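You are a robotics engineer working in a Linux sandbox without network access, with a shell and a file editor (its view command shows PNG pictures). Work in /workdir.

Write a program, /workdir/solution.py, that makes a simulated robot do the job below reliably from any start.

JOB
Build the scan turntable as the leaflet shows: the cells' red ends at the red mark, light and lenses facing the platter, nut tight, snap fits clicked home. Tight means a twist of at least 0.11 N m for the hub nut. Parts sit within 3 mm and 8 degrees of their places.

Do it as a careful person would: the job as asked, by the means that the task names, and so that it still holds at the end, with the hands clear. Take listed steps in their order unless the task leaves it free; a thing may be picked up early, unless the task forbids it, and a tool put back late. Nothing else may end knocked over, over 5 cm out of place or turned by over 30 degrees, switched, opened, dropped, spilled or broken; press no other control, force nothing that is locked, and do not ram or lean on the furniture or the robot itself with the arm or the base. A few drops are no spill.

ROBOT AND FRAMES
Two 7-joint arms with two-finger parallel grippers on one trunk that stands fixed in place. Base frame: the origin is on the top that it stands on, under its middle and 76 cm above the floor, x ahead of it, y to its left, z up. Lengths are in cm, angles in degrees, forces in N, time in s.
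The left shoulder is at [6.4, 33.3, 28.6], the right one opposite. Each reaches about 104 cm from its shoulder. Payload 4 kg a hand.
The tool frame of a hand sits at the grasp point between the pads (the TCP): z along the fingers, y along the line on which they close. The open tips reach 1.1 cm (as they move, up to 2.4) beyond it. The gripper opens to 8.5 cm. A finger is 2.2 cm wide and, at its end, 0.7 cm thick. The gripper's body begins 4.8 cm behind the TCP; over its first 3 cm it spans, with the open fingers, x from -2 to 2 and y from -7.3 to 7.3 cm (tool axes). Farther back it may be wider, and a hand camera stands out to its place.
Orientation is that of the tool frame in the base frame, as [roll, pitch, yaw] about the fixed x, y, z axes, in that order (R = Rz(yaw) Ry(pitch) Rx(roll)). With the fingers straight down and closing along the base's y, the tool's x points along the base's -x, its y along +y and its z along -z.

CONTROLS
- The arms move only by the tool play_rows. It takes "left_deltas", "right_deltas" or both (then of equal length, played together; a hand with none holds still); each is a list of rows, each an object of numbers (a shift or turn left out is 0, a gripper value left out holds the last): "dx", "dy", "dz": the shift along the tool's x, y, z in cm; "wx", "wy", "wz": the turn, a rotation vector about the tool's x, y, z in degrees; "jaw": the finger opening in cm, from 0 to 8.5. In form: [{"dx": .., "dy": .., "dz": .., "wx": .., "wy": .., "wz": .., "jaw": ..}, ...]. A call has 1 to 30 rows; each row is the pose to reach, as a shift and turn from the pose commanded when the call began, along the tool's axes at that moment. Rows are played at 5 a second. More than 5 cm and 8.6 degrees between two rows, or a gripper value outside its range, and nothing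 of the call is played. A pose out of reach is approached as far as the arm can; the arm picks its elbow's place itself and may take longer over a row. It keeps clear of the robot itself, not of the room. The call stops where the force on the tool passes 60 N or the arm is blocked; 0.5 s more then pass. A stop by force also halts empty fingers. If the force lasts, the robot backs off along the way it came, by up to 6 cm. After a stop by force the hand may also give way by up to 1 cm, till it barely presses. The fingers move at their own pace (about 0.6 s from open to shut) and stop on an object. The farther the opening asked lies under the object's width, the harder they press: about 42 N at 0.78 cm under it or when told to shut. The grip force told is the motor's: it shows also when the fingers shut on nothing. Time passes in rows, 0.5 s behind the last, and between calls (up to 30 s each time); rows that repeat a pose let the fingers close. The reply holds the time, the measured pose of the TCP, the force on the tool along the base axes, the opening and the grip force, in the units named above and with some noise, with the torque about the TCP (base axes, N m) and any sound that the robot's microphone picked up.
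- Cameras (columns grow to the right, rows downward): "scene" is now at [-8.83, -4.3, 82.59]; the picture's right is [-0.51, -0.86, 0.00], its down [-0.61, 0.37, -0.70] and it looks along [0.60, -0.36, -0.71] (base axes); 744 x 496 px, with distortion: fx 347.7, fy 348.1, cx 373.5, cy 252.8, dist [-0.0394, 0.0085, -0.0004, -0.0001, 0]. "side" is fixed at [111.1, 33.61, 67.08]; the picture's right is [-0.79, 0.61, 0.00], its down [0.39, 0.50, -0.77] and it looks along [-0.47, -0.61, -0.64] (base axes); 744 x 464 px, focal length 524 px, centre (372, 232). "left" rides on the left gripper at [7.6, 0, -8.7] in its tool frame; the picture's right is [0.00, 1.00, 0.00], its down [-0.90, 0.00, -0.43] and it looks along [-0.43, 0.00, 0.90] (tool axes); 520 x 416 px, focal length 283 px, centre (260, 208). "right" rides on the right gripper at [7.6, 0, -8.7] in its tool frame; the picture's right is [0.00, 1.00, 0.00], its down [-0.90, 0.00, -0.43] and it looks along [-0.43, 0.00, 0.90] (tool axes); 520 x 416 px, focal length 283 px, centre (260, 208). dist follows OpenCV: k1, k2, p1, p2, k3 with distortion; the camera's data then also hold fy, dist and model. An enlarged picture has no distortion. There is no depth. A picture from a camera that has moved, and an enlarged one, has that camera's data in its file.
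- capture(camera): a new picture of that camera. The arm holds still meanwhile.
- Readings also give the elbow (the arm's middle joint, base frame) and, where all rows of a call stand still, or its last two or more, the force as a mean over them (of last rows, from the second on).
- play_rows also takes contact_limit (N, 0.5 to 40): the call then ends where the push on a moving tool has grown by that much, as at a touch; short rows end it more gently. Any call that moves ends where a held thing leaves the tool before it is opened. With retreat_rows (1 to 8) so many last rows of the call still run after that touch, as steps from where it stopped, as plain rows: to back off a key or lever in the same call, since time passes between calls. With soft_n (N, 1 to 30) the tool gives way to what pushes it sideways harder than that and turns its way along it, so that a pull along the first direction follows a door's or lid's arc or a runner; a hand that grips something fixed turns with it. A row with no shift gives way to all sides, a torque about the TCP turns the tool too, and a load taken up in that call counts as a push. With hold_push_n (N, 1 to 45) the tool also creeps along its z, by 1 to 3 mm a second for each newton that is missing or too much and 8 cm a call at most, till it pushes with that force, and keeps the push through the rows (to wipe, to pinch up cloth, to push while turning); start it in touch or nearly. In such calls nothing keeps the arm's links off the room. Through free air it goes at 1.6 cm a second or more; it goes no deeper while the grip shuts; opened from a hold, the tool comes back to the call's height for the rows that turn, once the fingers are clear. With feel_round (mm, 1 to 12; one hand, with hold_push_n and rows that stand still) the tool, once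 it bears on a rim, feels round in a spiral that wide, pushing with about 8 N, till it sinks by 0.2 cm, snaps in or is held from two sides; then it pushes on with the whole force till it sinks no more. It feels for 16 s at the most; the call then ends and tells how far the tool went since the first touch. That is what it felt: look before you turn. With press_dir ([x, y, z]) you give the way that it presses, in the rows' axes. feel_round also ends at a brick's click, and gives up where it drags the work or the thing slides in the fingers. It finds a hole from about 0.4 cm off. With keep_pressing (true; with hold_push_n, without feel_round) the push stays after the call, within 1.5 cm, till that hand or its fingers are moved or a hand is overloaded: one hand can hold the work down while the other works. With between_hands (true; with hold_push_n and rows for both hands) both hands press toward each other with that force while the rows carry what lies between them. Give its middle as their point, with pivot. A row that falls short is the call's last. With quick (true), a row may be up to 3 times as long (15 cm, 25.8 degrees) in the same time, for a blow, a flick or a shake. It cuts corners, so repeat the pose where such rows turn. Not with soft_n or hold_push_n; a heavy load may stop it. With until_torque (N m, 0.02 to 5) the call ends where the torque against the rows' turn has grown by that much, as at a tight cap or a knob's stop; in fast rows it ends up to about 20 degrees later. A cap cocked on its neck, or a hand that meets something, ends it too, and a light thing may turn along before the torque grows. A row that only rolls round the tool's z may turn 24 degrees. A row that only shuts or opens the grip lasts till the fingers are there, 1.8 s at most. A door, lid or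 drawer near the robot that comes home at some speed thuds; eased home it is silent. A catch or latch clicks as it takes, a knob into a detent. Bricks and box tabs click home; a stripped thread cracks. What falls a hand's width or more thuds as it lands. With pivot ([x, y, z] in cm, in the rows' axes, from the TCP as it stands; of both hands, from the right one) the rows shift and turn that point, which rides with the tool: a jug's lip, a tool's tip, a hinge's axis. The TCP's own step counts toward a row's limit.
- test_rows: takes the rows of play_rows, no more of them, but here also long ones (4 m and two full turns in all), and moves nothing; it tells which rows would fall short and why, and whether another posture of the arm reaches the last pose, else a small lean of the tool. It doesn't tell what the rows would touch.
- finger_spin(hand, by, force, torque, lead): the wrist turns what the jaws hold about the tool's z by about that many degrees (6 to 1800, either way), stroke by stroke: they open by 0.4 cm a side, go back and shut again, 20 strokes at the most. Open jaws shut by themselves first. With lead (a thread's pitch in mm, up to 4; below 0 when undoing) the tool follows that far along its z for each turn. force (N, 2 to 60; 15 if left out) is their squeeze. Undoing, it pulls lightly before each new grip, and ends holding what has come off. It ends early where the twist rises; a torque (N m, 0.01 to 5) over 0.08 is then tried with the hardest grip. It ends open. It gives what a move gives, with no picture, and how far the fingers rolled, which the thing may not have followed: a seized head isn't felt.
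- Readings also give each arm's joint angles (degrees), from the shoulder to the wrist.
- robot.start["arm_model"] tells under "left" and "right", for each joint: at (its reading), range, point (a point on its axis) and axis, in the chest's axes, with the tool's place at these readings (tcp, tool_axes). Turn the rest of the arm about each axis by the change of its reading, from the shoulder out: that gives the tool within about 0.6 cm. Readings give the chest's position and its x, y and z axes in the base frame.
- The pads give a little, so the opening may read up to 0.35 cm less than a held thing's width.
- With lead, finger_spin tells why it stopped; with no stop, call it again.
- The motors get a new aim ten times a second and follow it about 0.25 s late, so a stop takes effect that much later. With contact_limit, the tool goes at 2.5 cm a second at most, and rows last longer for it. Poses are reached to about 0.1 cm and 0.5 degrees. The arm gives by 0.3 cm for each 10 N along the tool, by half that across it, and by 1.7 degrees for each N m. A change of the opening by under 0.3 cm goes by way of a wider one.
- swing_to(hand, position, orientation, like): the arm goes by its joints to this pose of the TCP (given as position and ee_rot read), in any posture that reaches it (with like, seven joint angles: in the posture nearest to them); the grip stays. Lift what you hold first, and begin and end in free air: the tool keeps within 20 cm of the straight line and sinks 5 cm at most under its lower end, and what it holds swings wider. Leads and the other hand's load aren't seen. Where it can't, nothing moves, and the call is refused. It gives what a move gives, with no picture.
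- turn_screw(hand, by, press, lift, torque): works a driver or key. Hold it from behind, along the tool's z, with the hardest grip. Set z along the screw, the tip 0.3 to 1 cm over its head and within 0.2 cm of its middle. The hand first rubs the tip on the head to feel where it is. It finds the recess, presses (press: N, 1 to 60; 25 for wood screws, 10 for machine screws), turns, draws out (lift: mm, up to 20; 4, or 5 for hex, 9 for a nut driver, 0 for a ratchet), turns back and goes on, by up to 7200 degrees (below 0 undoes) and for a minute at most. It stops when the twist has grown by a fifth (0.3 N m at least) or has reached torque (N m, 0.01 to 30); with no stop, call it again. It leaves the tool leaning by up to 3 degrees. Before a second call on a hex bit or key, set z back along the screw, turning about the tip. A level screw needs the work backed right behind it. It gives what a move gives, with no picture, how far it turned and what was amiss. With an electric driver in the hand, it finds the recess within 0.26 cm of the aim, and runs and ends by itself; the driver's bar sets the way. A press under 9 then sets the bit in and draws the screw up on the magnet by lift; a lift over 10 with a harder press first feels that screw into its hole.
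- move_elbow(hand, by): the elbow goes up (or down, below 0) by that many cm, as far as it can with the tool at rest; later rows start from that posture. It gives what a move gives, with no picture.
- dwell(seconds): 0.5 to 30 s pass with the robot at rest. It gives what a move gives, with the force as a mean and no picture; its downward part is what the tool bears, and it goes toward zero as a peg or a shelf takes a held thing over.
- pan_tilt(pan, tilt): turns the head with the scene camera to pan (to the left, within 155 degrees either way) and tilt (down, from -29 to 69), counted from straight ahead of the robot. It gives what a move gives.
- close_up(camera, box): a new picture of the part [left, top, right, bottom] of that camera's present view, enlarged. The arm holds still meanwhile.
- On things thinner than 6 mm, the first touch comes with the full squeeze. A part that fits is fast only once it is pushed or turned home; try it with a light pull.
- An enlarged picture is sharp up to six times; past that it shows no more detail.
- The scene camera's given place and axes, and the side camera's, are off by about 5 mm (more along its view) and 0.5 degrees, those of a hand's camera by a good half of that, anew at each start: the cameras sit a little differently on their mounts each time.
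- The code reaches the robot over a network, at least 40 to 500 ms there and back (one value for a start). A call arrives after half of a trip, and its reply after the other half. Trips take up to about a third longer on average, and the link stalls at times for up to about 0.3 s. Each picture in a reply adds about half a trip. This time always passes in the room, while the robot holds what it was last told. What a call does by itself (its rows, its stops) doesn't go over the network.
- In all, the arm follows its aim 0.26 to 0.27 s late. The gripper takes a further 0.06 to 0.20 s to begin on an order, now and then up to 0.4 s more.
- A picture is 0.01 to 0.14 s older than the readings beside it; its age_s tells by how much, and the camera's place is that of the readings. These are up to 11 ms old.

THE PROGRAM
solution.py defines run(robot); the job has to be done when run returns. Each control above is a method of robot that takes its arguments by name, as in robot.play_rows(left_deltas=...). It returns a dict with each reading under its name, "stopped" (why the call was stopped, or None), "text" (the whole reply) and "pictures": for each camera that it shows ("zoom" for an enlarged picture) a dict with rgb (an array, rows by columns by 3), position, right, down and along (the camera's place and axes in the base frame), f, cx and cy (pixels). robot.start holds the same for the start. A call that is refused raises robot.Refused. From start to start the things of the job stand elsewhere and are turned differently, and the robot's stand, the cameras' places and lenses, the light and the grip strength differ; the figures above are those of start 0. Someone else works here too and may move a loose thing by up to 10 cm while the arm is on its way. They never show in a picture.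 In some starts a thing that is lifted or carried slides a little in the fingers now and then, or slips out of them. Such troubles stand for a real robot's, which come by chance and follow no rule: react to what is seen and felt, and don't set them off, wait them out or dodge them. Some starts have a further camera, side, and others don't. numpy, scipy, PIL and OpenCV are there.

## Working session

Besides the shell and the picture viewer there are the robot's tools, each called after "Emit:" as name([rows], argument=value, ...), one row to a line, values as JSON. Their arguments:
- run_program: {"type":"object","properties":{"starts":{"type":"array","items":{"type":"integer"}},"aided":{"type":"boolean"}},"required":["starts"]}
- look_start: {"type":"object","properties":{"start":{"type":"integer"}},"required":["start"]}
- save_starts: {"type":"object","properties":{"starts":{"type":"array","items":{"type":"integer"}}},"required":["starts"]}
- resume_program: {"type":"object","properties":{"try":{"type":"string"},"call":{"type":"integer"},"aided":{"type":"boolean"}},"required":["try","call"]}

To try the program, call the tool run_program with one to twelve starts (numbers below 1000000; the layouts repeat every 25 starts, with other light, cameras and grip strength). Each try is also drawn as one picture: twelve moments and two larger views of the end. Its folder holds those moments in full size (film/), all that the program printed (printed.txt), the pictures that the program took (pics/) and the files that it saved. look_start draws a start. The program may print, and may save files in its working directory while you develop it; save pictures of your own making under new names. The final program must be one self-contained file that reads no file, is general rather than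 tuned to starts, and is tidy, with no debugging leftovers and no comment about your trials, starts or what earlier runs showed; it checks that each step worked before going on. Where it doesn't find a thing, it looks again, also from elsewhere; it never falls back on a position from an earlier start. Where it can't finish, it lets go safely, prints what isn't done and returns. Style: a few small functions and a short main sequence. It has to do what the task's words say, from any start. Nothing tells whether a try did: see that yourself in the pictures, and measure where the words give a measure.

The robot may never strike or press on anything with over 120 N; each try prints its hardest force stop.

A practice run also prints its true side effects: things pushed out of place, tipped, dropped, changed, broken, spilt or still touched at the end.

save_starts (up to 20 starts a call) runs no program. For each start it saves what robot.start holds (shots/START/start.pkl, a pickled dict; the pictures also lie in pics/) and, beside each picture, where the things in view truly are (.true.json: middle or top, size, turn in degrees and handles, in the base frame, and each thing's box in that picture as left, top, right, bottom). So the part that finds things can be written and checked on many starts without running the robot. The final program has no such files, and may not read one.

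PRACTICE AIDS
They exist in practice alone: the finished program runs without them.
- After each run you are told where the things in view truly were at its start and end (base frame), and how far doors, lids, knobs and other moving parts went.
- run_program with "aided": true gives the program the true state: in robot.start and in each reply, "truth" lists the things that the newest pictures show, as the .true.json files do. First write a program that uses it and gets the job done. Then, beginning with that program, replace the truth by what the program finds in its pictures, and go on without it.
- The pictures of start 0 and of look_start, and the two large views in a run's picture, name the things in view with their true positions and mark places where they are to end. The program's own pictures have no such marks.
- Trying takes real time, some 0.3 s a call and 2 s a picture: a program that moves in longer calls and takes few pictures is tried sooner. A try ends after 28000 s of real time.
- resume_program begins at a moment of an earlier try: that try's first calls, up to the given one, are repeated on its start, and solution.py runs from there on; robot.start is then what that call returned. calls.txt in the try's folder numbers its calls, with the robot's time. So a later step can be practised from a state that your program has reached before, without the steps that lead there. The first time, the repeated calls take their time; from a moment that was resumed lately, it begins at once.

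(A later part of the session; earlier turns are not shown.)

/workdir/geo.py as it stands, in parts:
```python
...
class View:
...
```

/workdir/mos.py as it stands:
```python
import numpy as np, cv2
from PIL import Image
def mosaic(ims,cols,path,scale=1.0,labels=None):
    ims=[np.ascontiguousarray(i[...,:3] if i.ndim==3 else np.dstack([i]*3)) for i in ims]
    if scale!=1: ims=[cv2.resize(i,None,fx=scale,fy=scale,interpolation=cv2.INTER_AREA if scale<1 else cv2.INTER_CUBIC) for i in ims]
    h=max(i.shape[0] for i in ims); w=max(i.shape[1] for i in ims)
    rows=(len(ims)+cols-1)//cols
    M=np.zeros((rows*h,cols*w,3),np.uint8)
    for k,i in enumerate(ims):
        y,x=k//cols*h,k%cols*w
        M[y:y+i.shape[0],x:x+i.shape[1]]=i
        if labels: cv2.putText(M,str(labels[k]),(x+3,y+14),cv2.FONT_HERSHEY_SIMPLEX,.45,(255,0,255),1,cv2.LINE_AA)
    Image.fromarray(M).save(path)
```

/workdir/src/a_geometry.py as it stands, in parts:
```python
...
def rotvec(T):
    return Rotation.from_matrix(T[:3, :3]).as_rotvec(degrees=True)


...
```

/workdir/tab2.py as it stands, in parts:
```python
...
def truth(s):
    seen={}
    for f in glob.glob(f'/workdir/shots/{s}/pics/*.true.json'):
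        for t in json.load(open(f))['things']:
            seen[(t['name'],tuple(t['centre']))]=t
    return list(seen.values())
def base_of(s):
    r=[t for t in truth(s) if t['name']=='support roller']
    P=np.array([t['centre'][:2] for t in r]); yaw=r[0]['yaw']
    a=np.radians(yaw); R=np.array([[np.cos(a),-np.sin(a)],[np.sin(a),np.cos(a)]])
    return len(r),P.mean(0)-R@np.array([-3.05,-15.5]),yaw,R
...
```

View /workdir/pics/m.png

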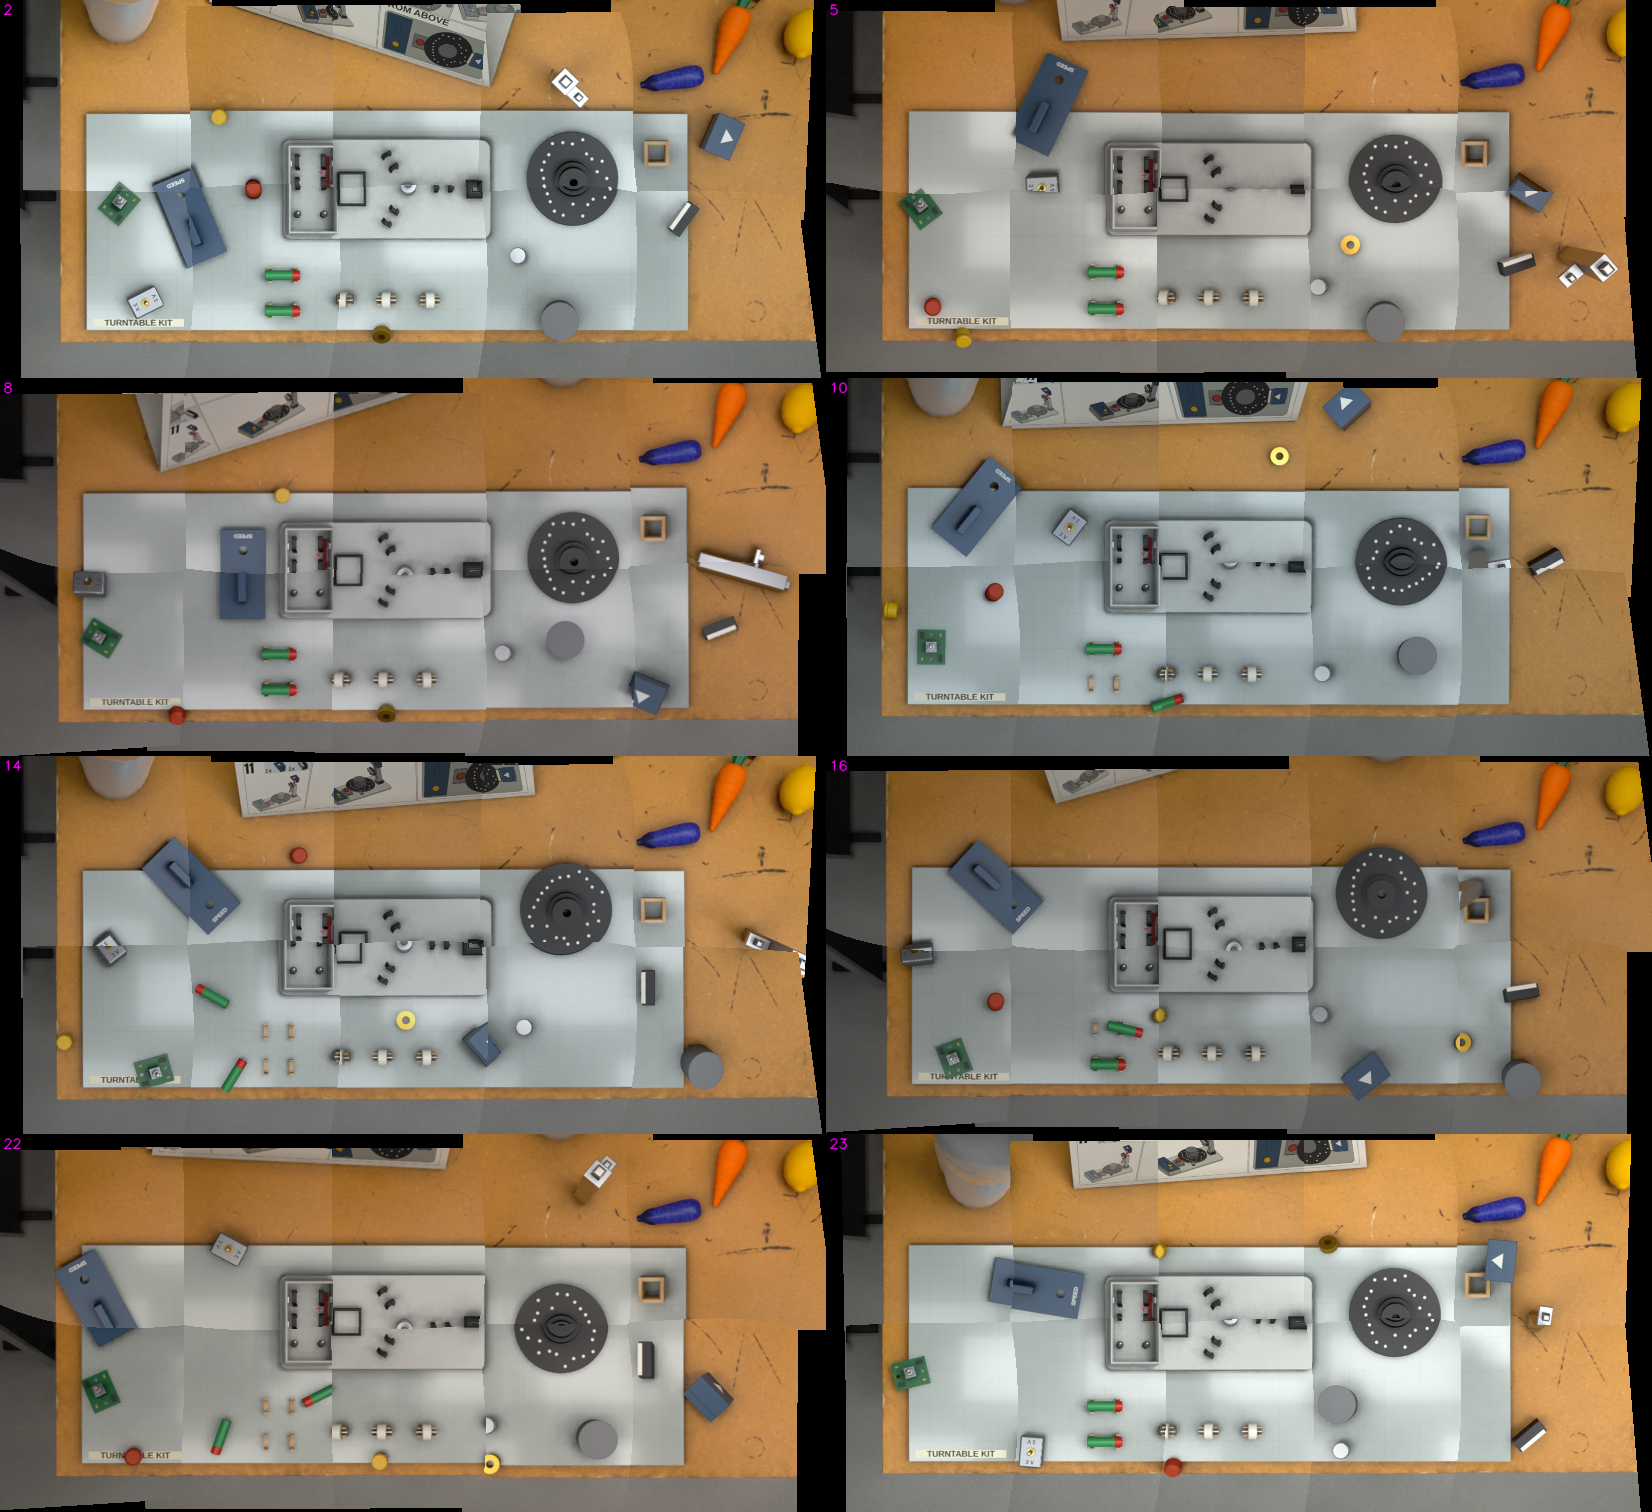

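```bash
cd /workdir && python -c "
import pickle,numpy as np
from mos import *
ims=[];lab=[]
for s in (2,8,10,22):
    d=pickle.load(open(f'shots/{s}/start.pkl','rb'))
    for k in ('scene','side'):
        if k in d['pictures']: ims.append(d['pictures'][k]['rgb']); lab.append((s,k))
mosaic(ims[:6],2,'pics/m.png',1,lab)
from tab2 import *
for s in range(25):
    n,o,yaw,R=base_of(s); l=[]
    for t in truth(s):
        c=np.array(t['centre'][:2]); dr,dl=np.hypot(*(c-[6,-33])),np.hypot(*(c-[6,33]))
        a,b=(dr,dl) if yaw<90 else (dl,dr)
        if a>80 or a<26: l.append(f\"{t['name'].split()[-1]} {a:.0f}/{b:.0f}\")
    print(s,yaw,l)
"
```

```text
0 45.0 ['knob 25/63', 'mast 92/89', 'light 83/81']
1 45.0 ['wheel 24/86', 'knob 24/73', 'light 82/87']
2 45.0 ['knob 21/70', 'light 86/83']
3 45.0 ['wheel 20/71', 'cover 20/79', 'light 82/85']
4 45.0 ['cover 22/71', 'light 86/87']
5 45.0 ['cover 19/77', 'mast 89/94', 'light 83/92']
6 135.0 ['motor 84/99', 'stage 17/72', 'mast 14/79']
7 45.0 ['cover 23/80', 'mast 91/86', 'light 82/83']
8 135.0 []
9 45.0 ['cover 15/76']
10 45.0 ['cover 18/77', 'mast 82/78', 'light 90/82']
11 45.0 ['cover 21/80', 'light 86/84']
12 135.0 ['card 81/96', 'platter 22/83', 'mast 17/68']
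13 45.0 ['motor 20/68', 'cover 18/78', 'stage 96/95', 'light 84/84']
14 45.0 ['cover 20/73', 'stage 93/96', 'mast 93/83', 'light 82/83']
15 45.0 ['wheel 23/73', 'mast 84/80', 'light 96/95']
16 135.0 ['platter 24/84', 'mast 25/90']
17 45.0 ['cover 23/81', 'mast 92/81', 'light 82/87']
18 45.0 ['cover 22/76', 'light 85/82']
19 45.0 ['card 22/83', 'wheel 18/72', 'knob 25/74', 'stage 89/97', 'light 92/90']
20 45.0 ['wheel 21/74', 'cover 25/83', 'knob 19/78', 'light 82/83']
21 135.0 ['bush 19/72']
22 135.0 ['mast 12/77']
23 45.0 ['cover 18/73', 'mast 82/74', 'light 87/90']
24 45.0 ['wheel 22/71', 'cover 20/78', 'light 88/90']
```

View /workdir/pics/m.png

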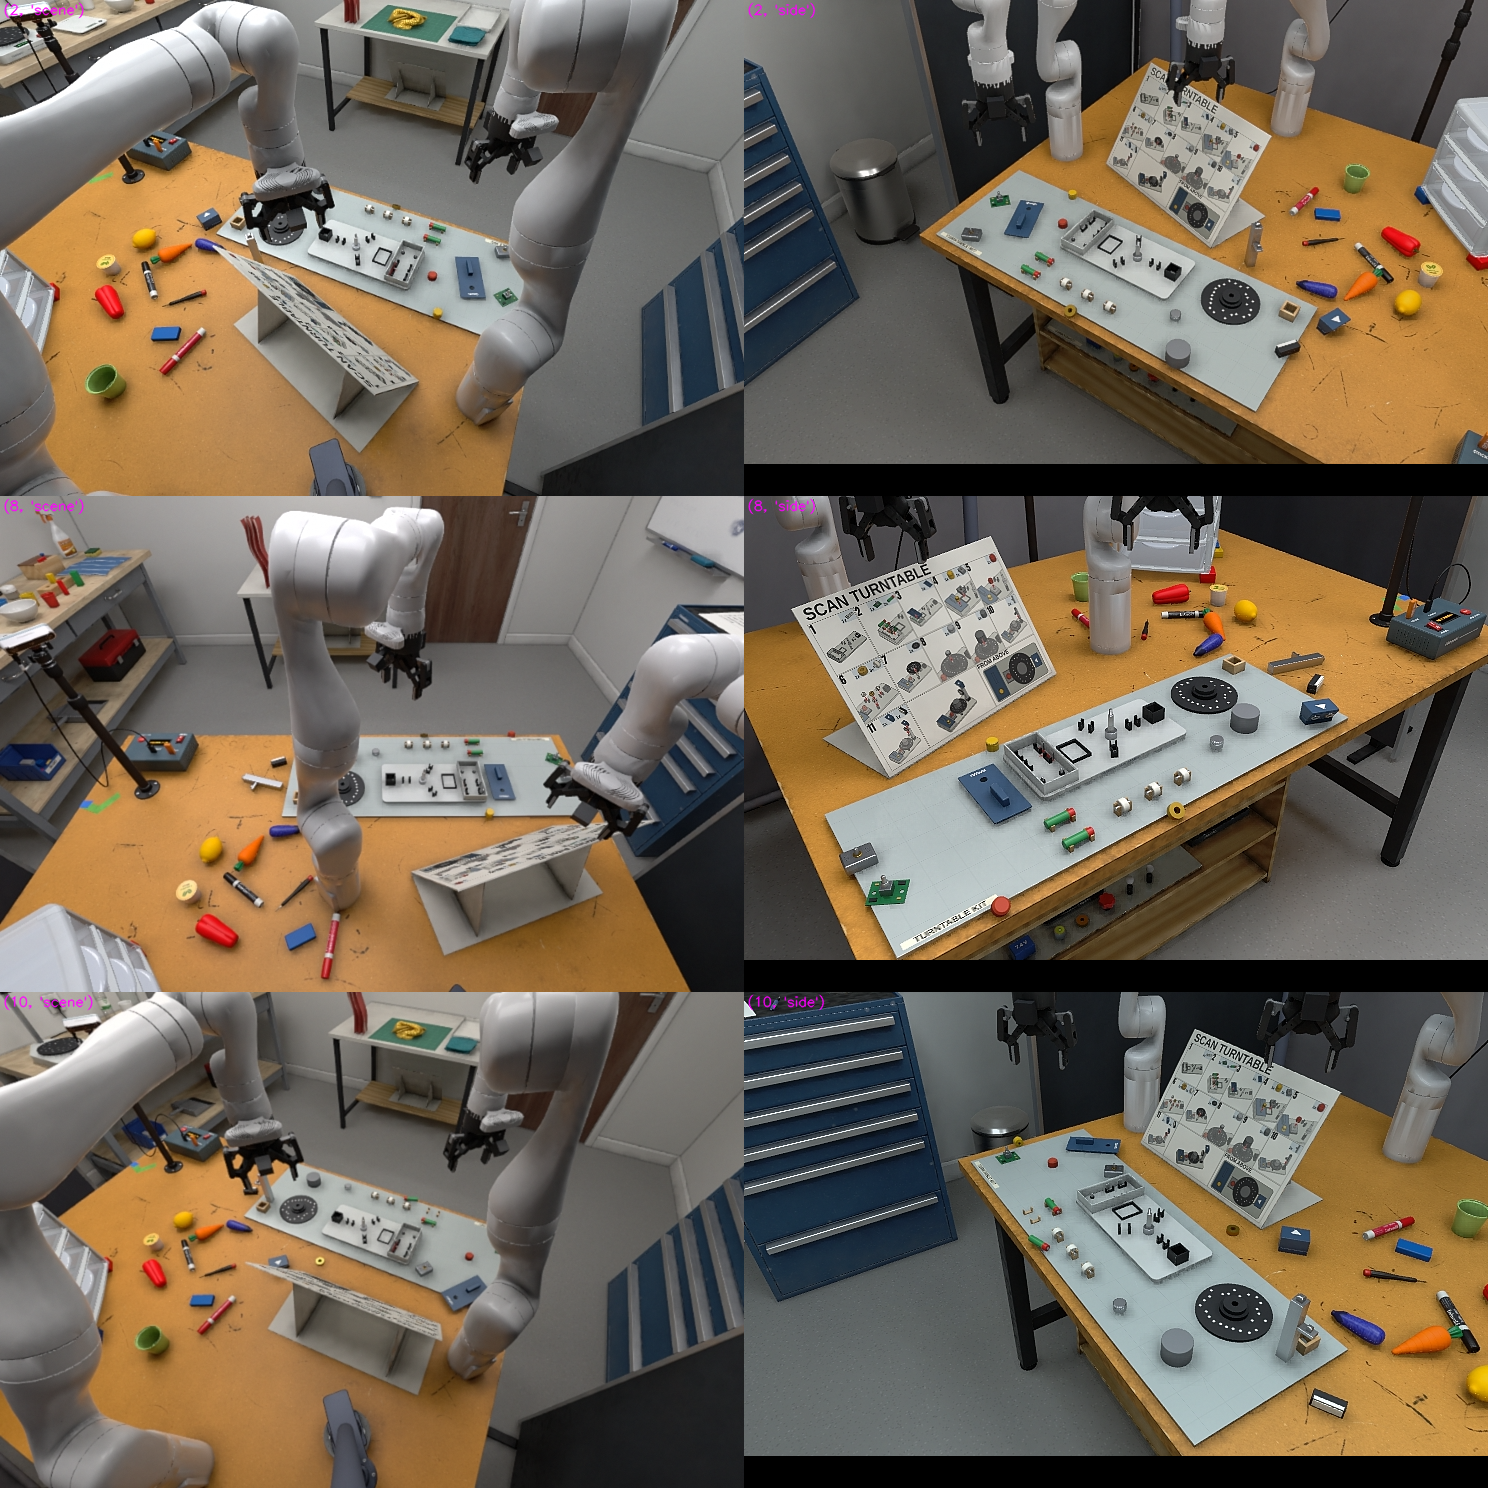

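```bash
cd /workdir && python -c "
import pickle,numpy as np
from mos import *; from geo import *
o=pickle.load(open('runs/010_start2/parts.pkl','rb')); print(list(o))
mosaic([z['rgb'] for k in ('camera','fill light','gear motor') for z in o[k][:4]],4,'pics/m.png',.6)
for s in (2,3,5,8,10,16,22):
    S=pickle.load(open(f'data/survey{s}.pkl','rb'))
    E=[inv(MOUNT)@inv(z['tool'])@View(z).T for z in S[2:]]
    print(s,np.mean([e[:3,3] for e in E],0).round(2),np.mean([rotvec(e) for e in E],0).round(2),S[0]['f'],S[3]['f'],S[0]['cx'],S[0]['cy'])
"
```

```text
['dotted platter', 'hub nut', 'prop stage', 'camera mast', 'fill light', 'camera']Traceback (most recent call last):
  File "<string>", line 5, in <module>
    mosaic([z['rgb'] for k in ('camera','fill light','gear motor') for z in o[k][:4]],4,'pics/m.png',.6)
                                                                            ~^^^
KeyError: 'gear motor'
```

View /workdir/pics/m.png

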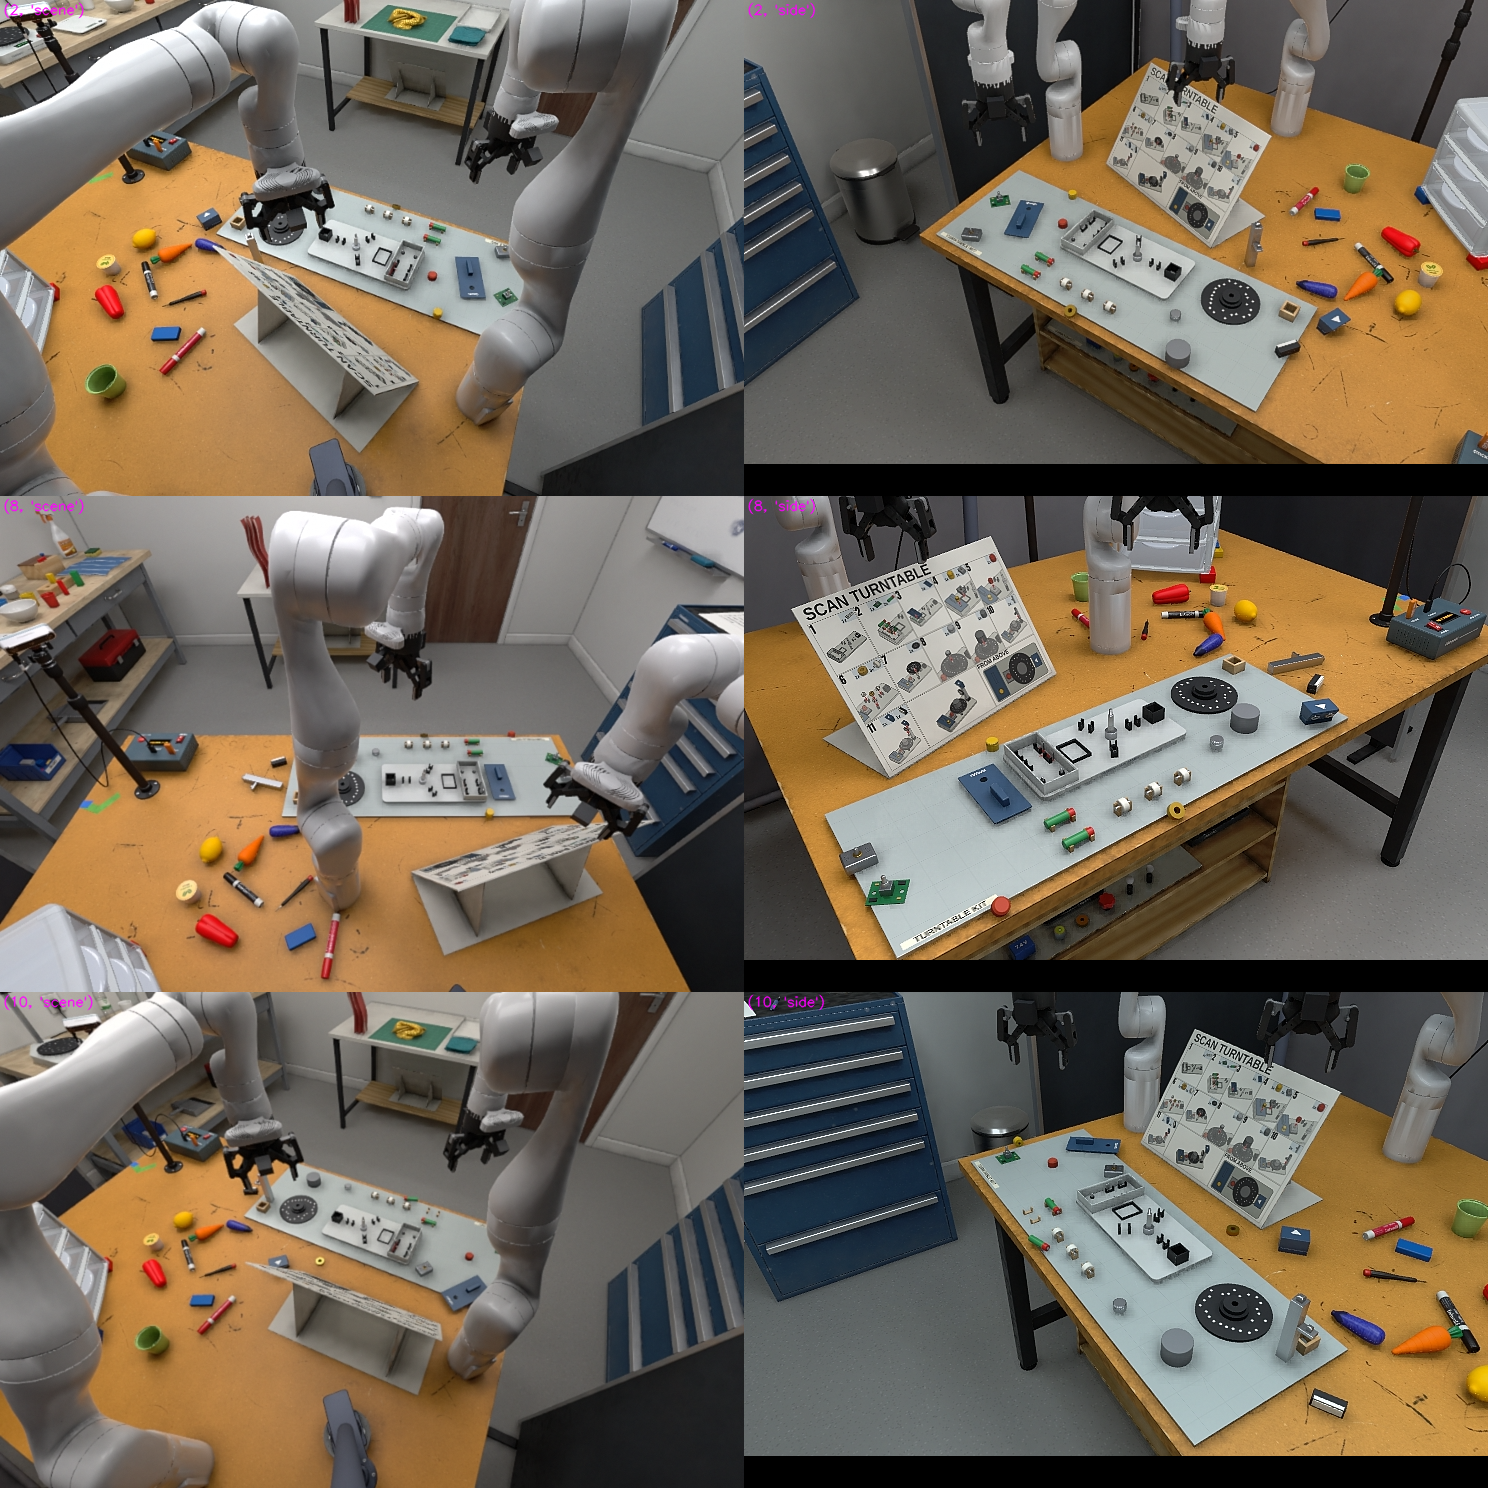

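```bash
cd /workdir && rm pics/m.png; python -c "
import pickle,numpy as np
from mos import *; from geo import *
o=pickle.load(open('runs/010_start2/parts.pkl','rb'))
mosaic([z['rgb'] for k in ('camera','fill light') for z in o[k][:4]],4,'pics/m.png',.6)
for s in (2,3,5,8,10,16,22):
    S=pickle.load(open(f'data/survey{s}.pkl','rb'))
    E=[inv(MOUNT)@inv(z['tool'])@View(z).T for z in S[2:]]
    print(s,np.mean([e[:3,3] for e in E],0).round(2),np.mean([rotvec(e) for e in E],0).round(2),S[0]['f'],S[3]['f'],S[0]['cx'],S[0]['cy'])
"
```

```text
2 [ 0.02 -0.13  0.04] [-0.07 -0.03 -0.07] 283.0 507.5 260.0 208.0
3 [ 0.07 -0.02  0.05] [ 0.06 -0.02 -0.02] 283.0 507.5 260.0 208.0
5 [-0.   -0.    0.06] [-0.03  0.05  0.09] 283.0 507.5 260.0 208.0
8 [ 0.05 -0.17 -0.03] [-0.   -0.07 -0.02] 283.0 507.5 260.0 208.0
10 [-0.1  -0.11  0.05] [-0.05 -0.05 -0.06] 283.0 507.5 260.0 208.0
16 [-0.01 -0.06 -0.03] [-0.01  0.03 -0.04] 283.0 507.5 260.0 208.0
22 [ 0.05 -0.03 -0.04] [-0.03  0.    0.06] 283.0 507.5 260.0 208.0
```

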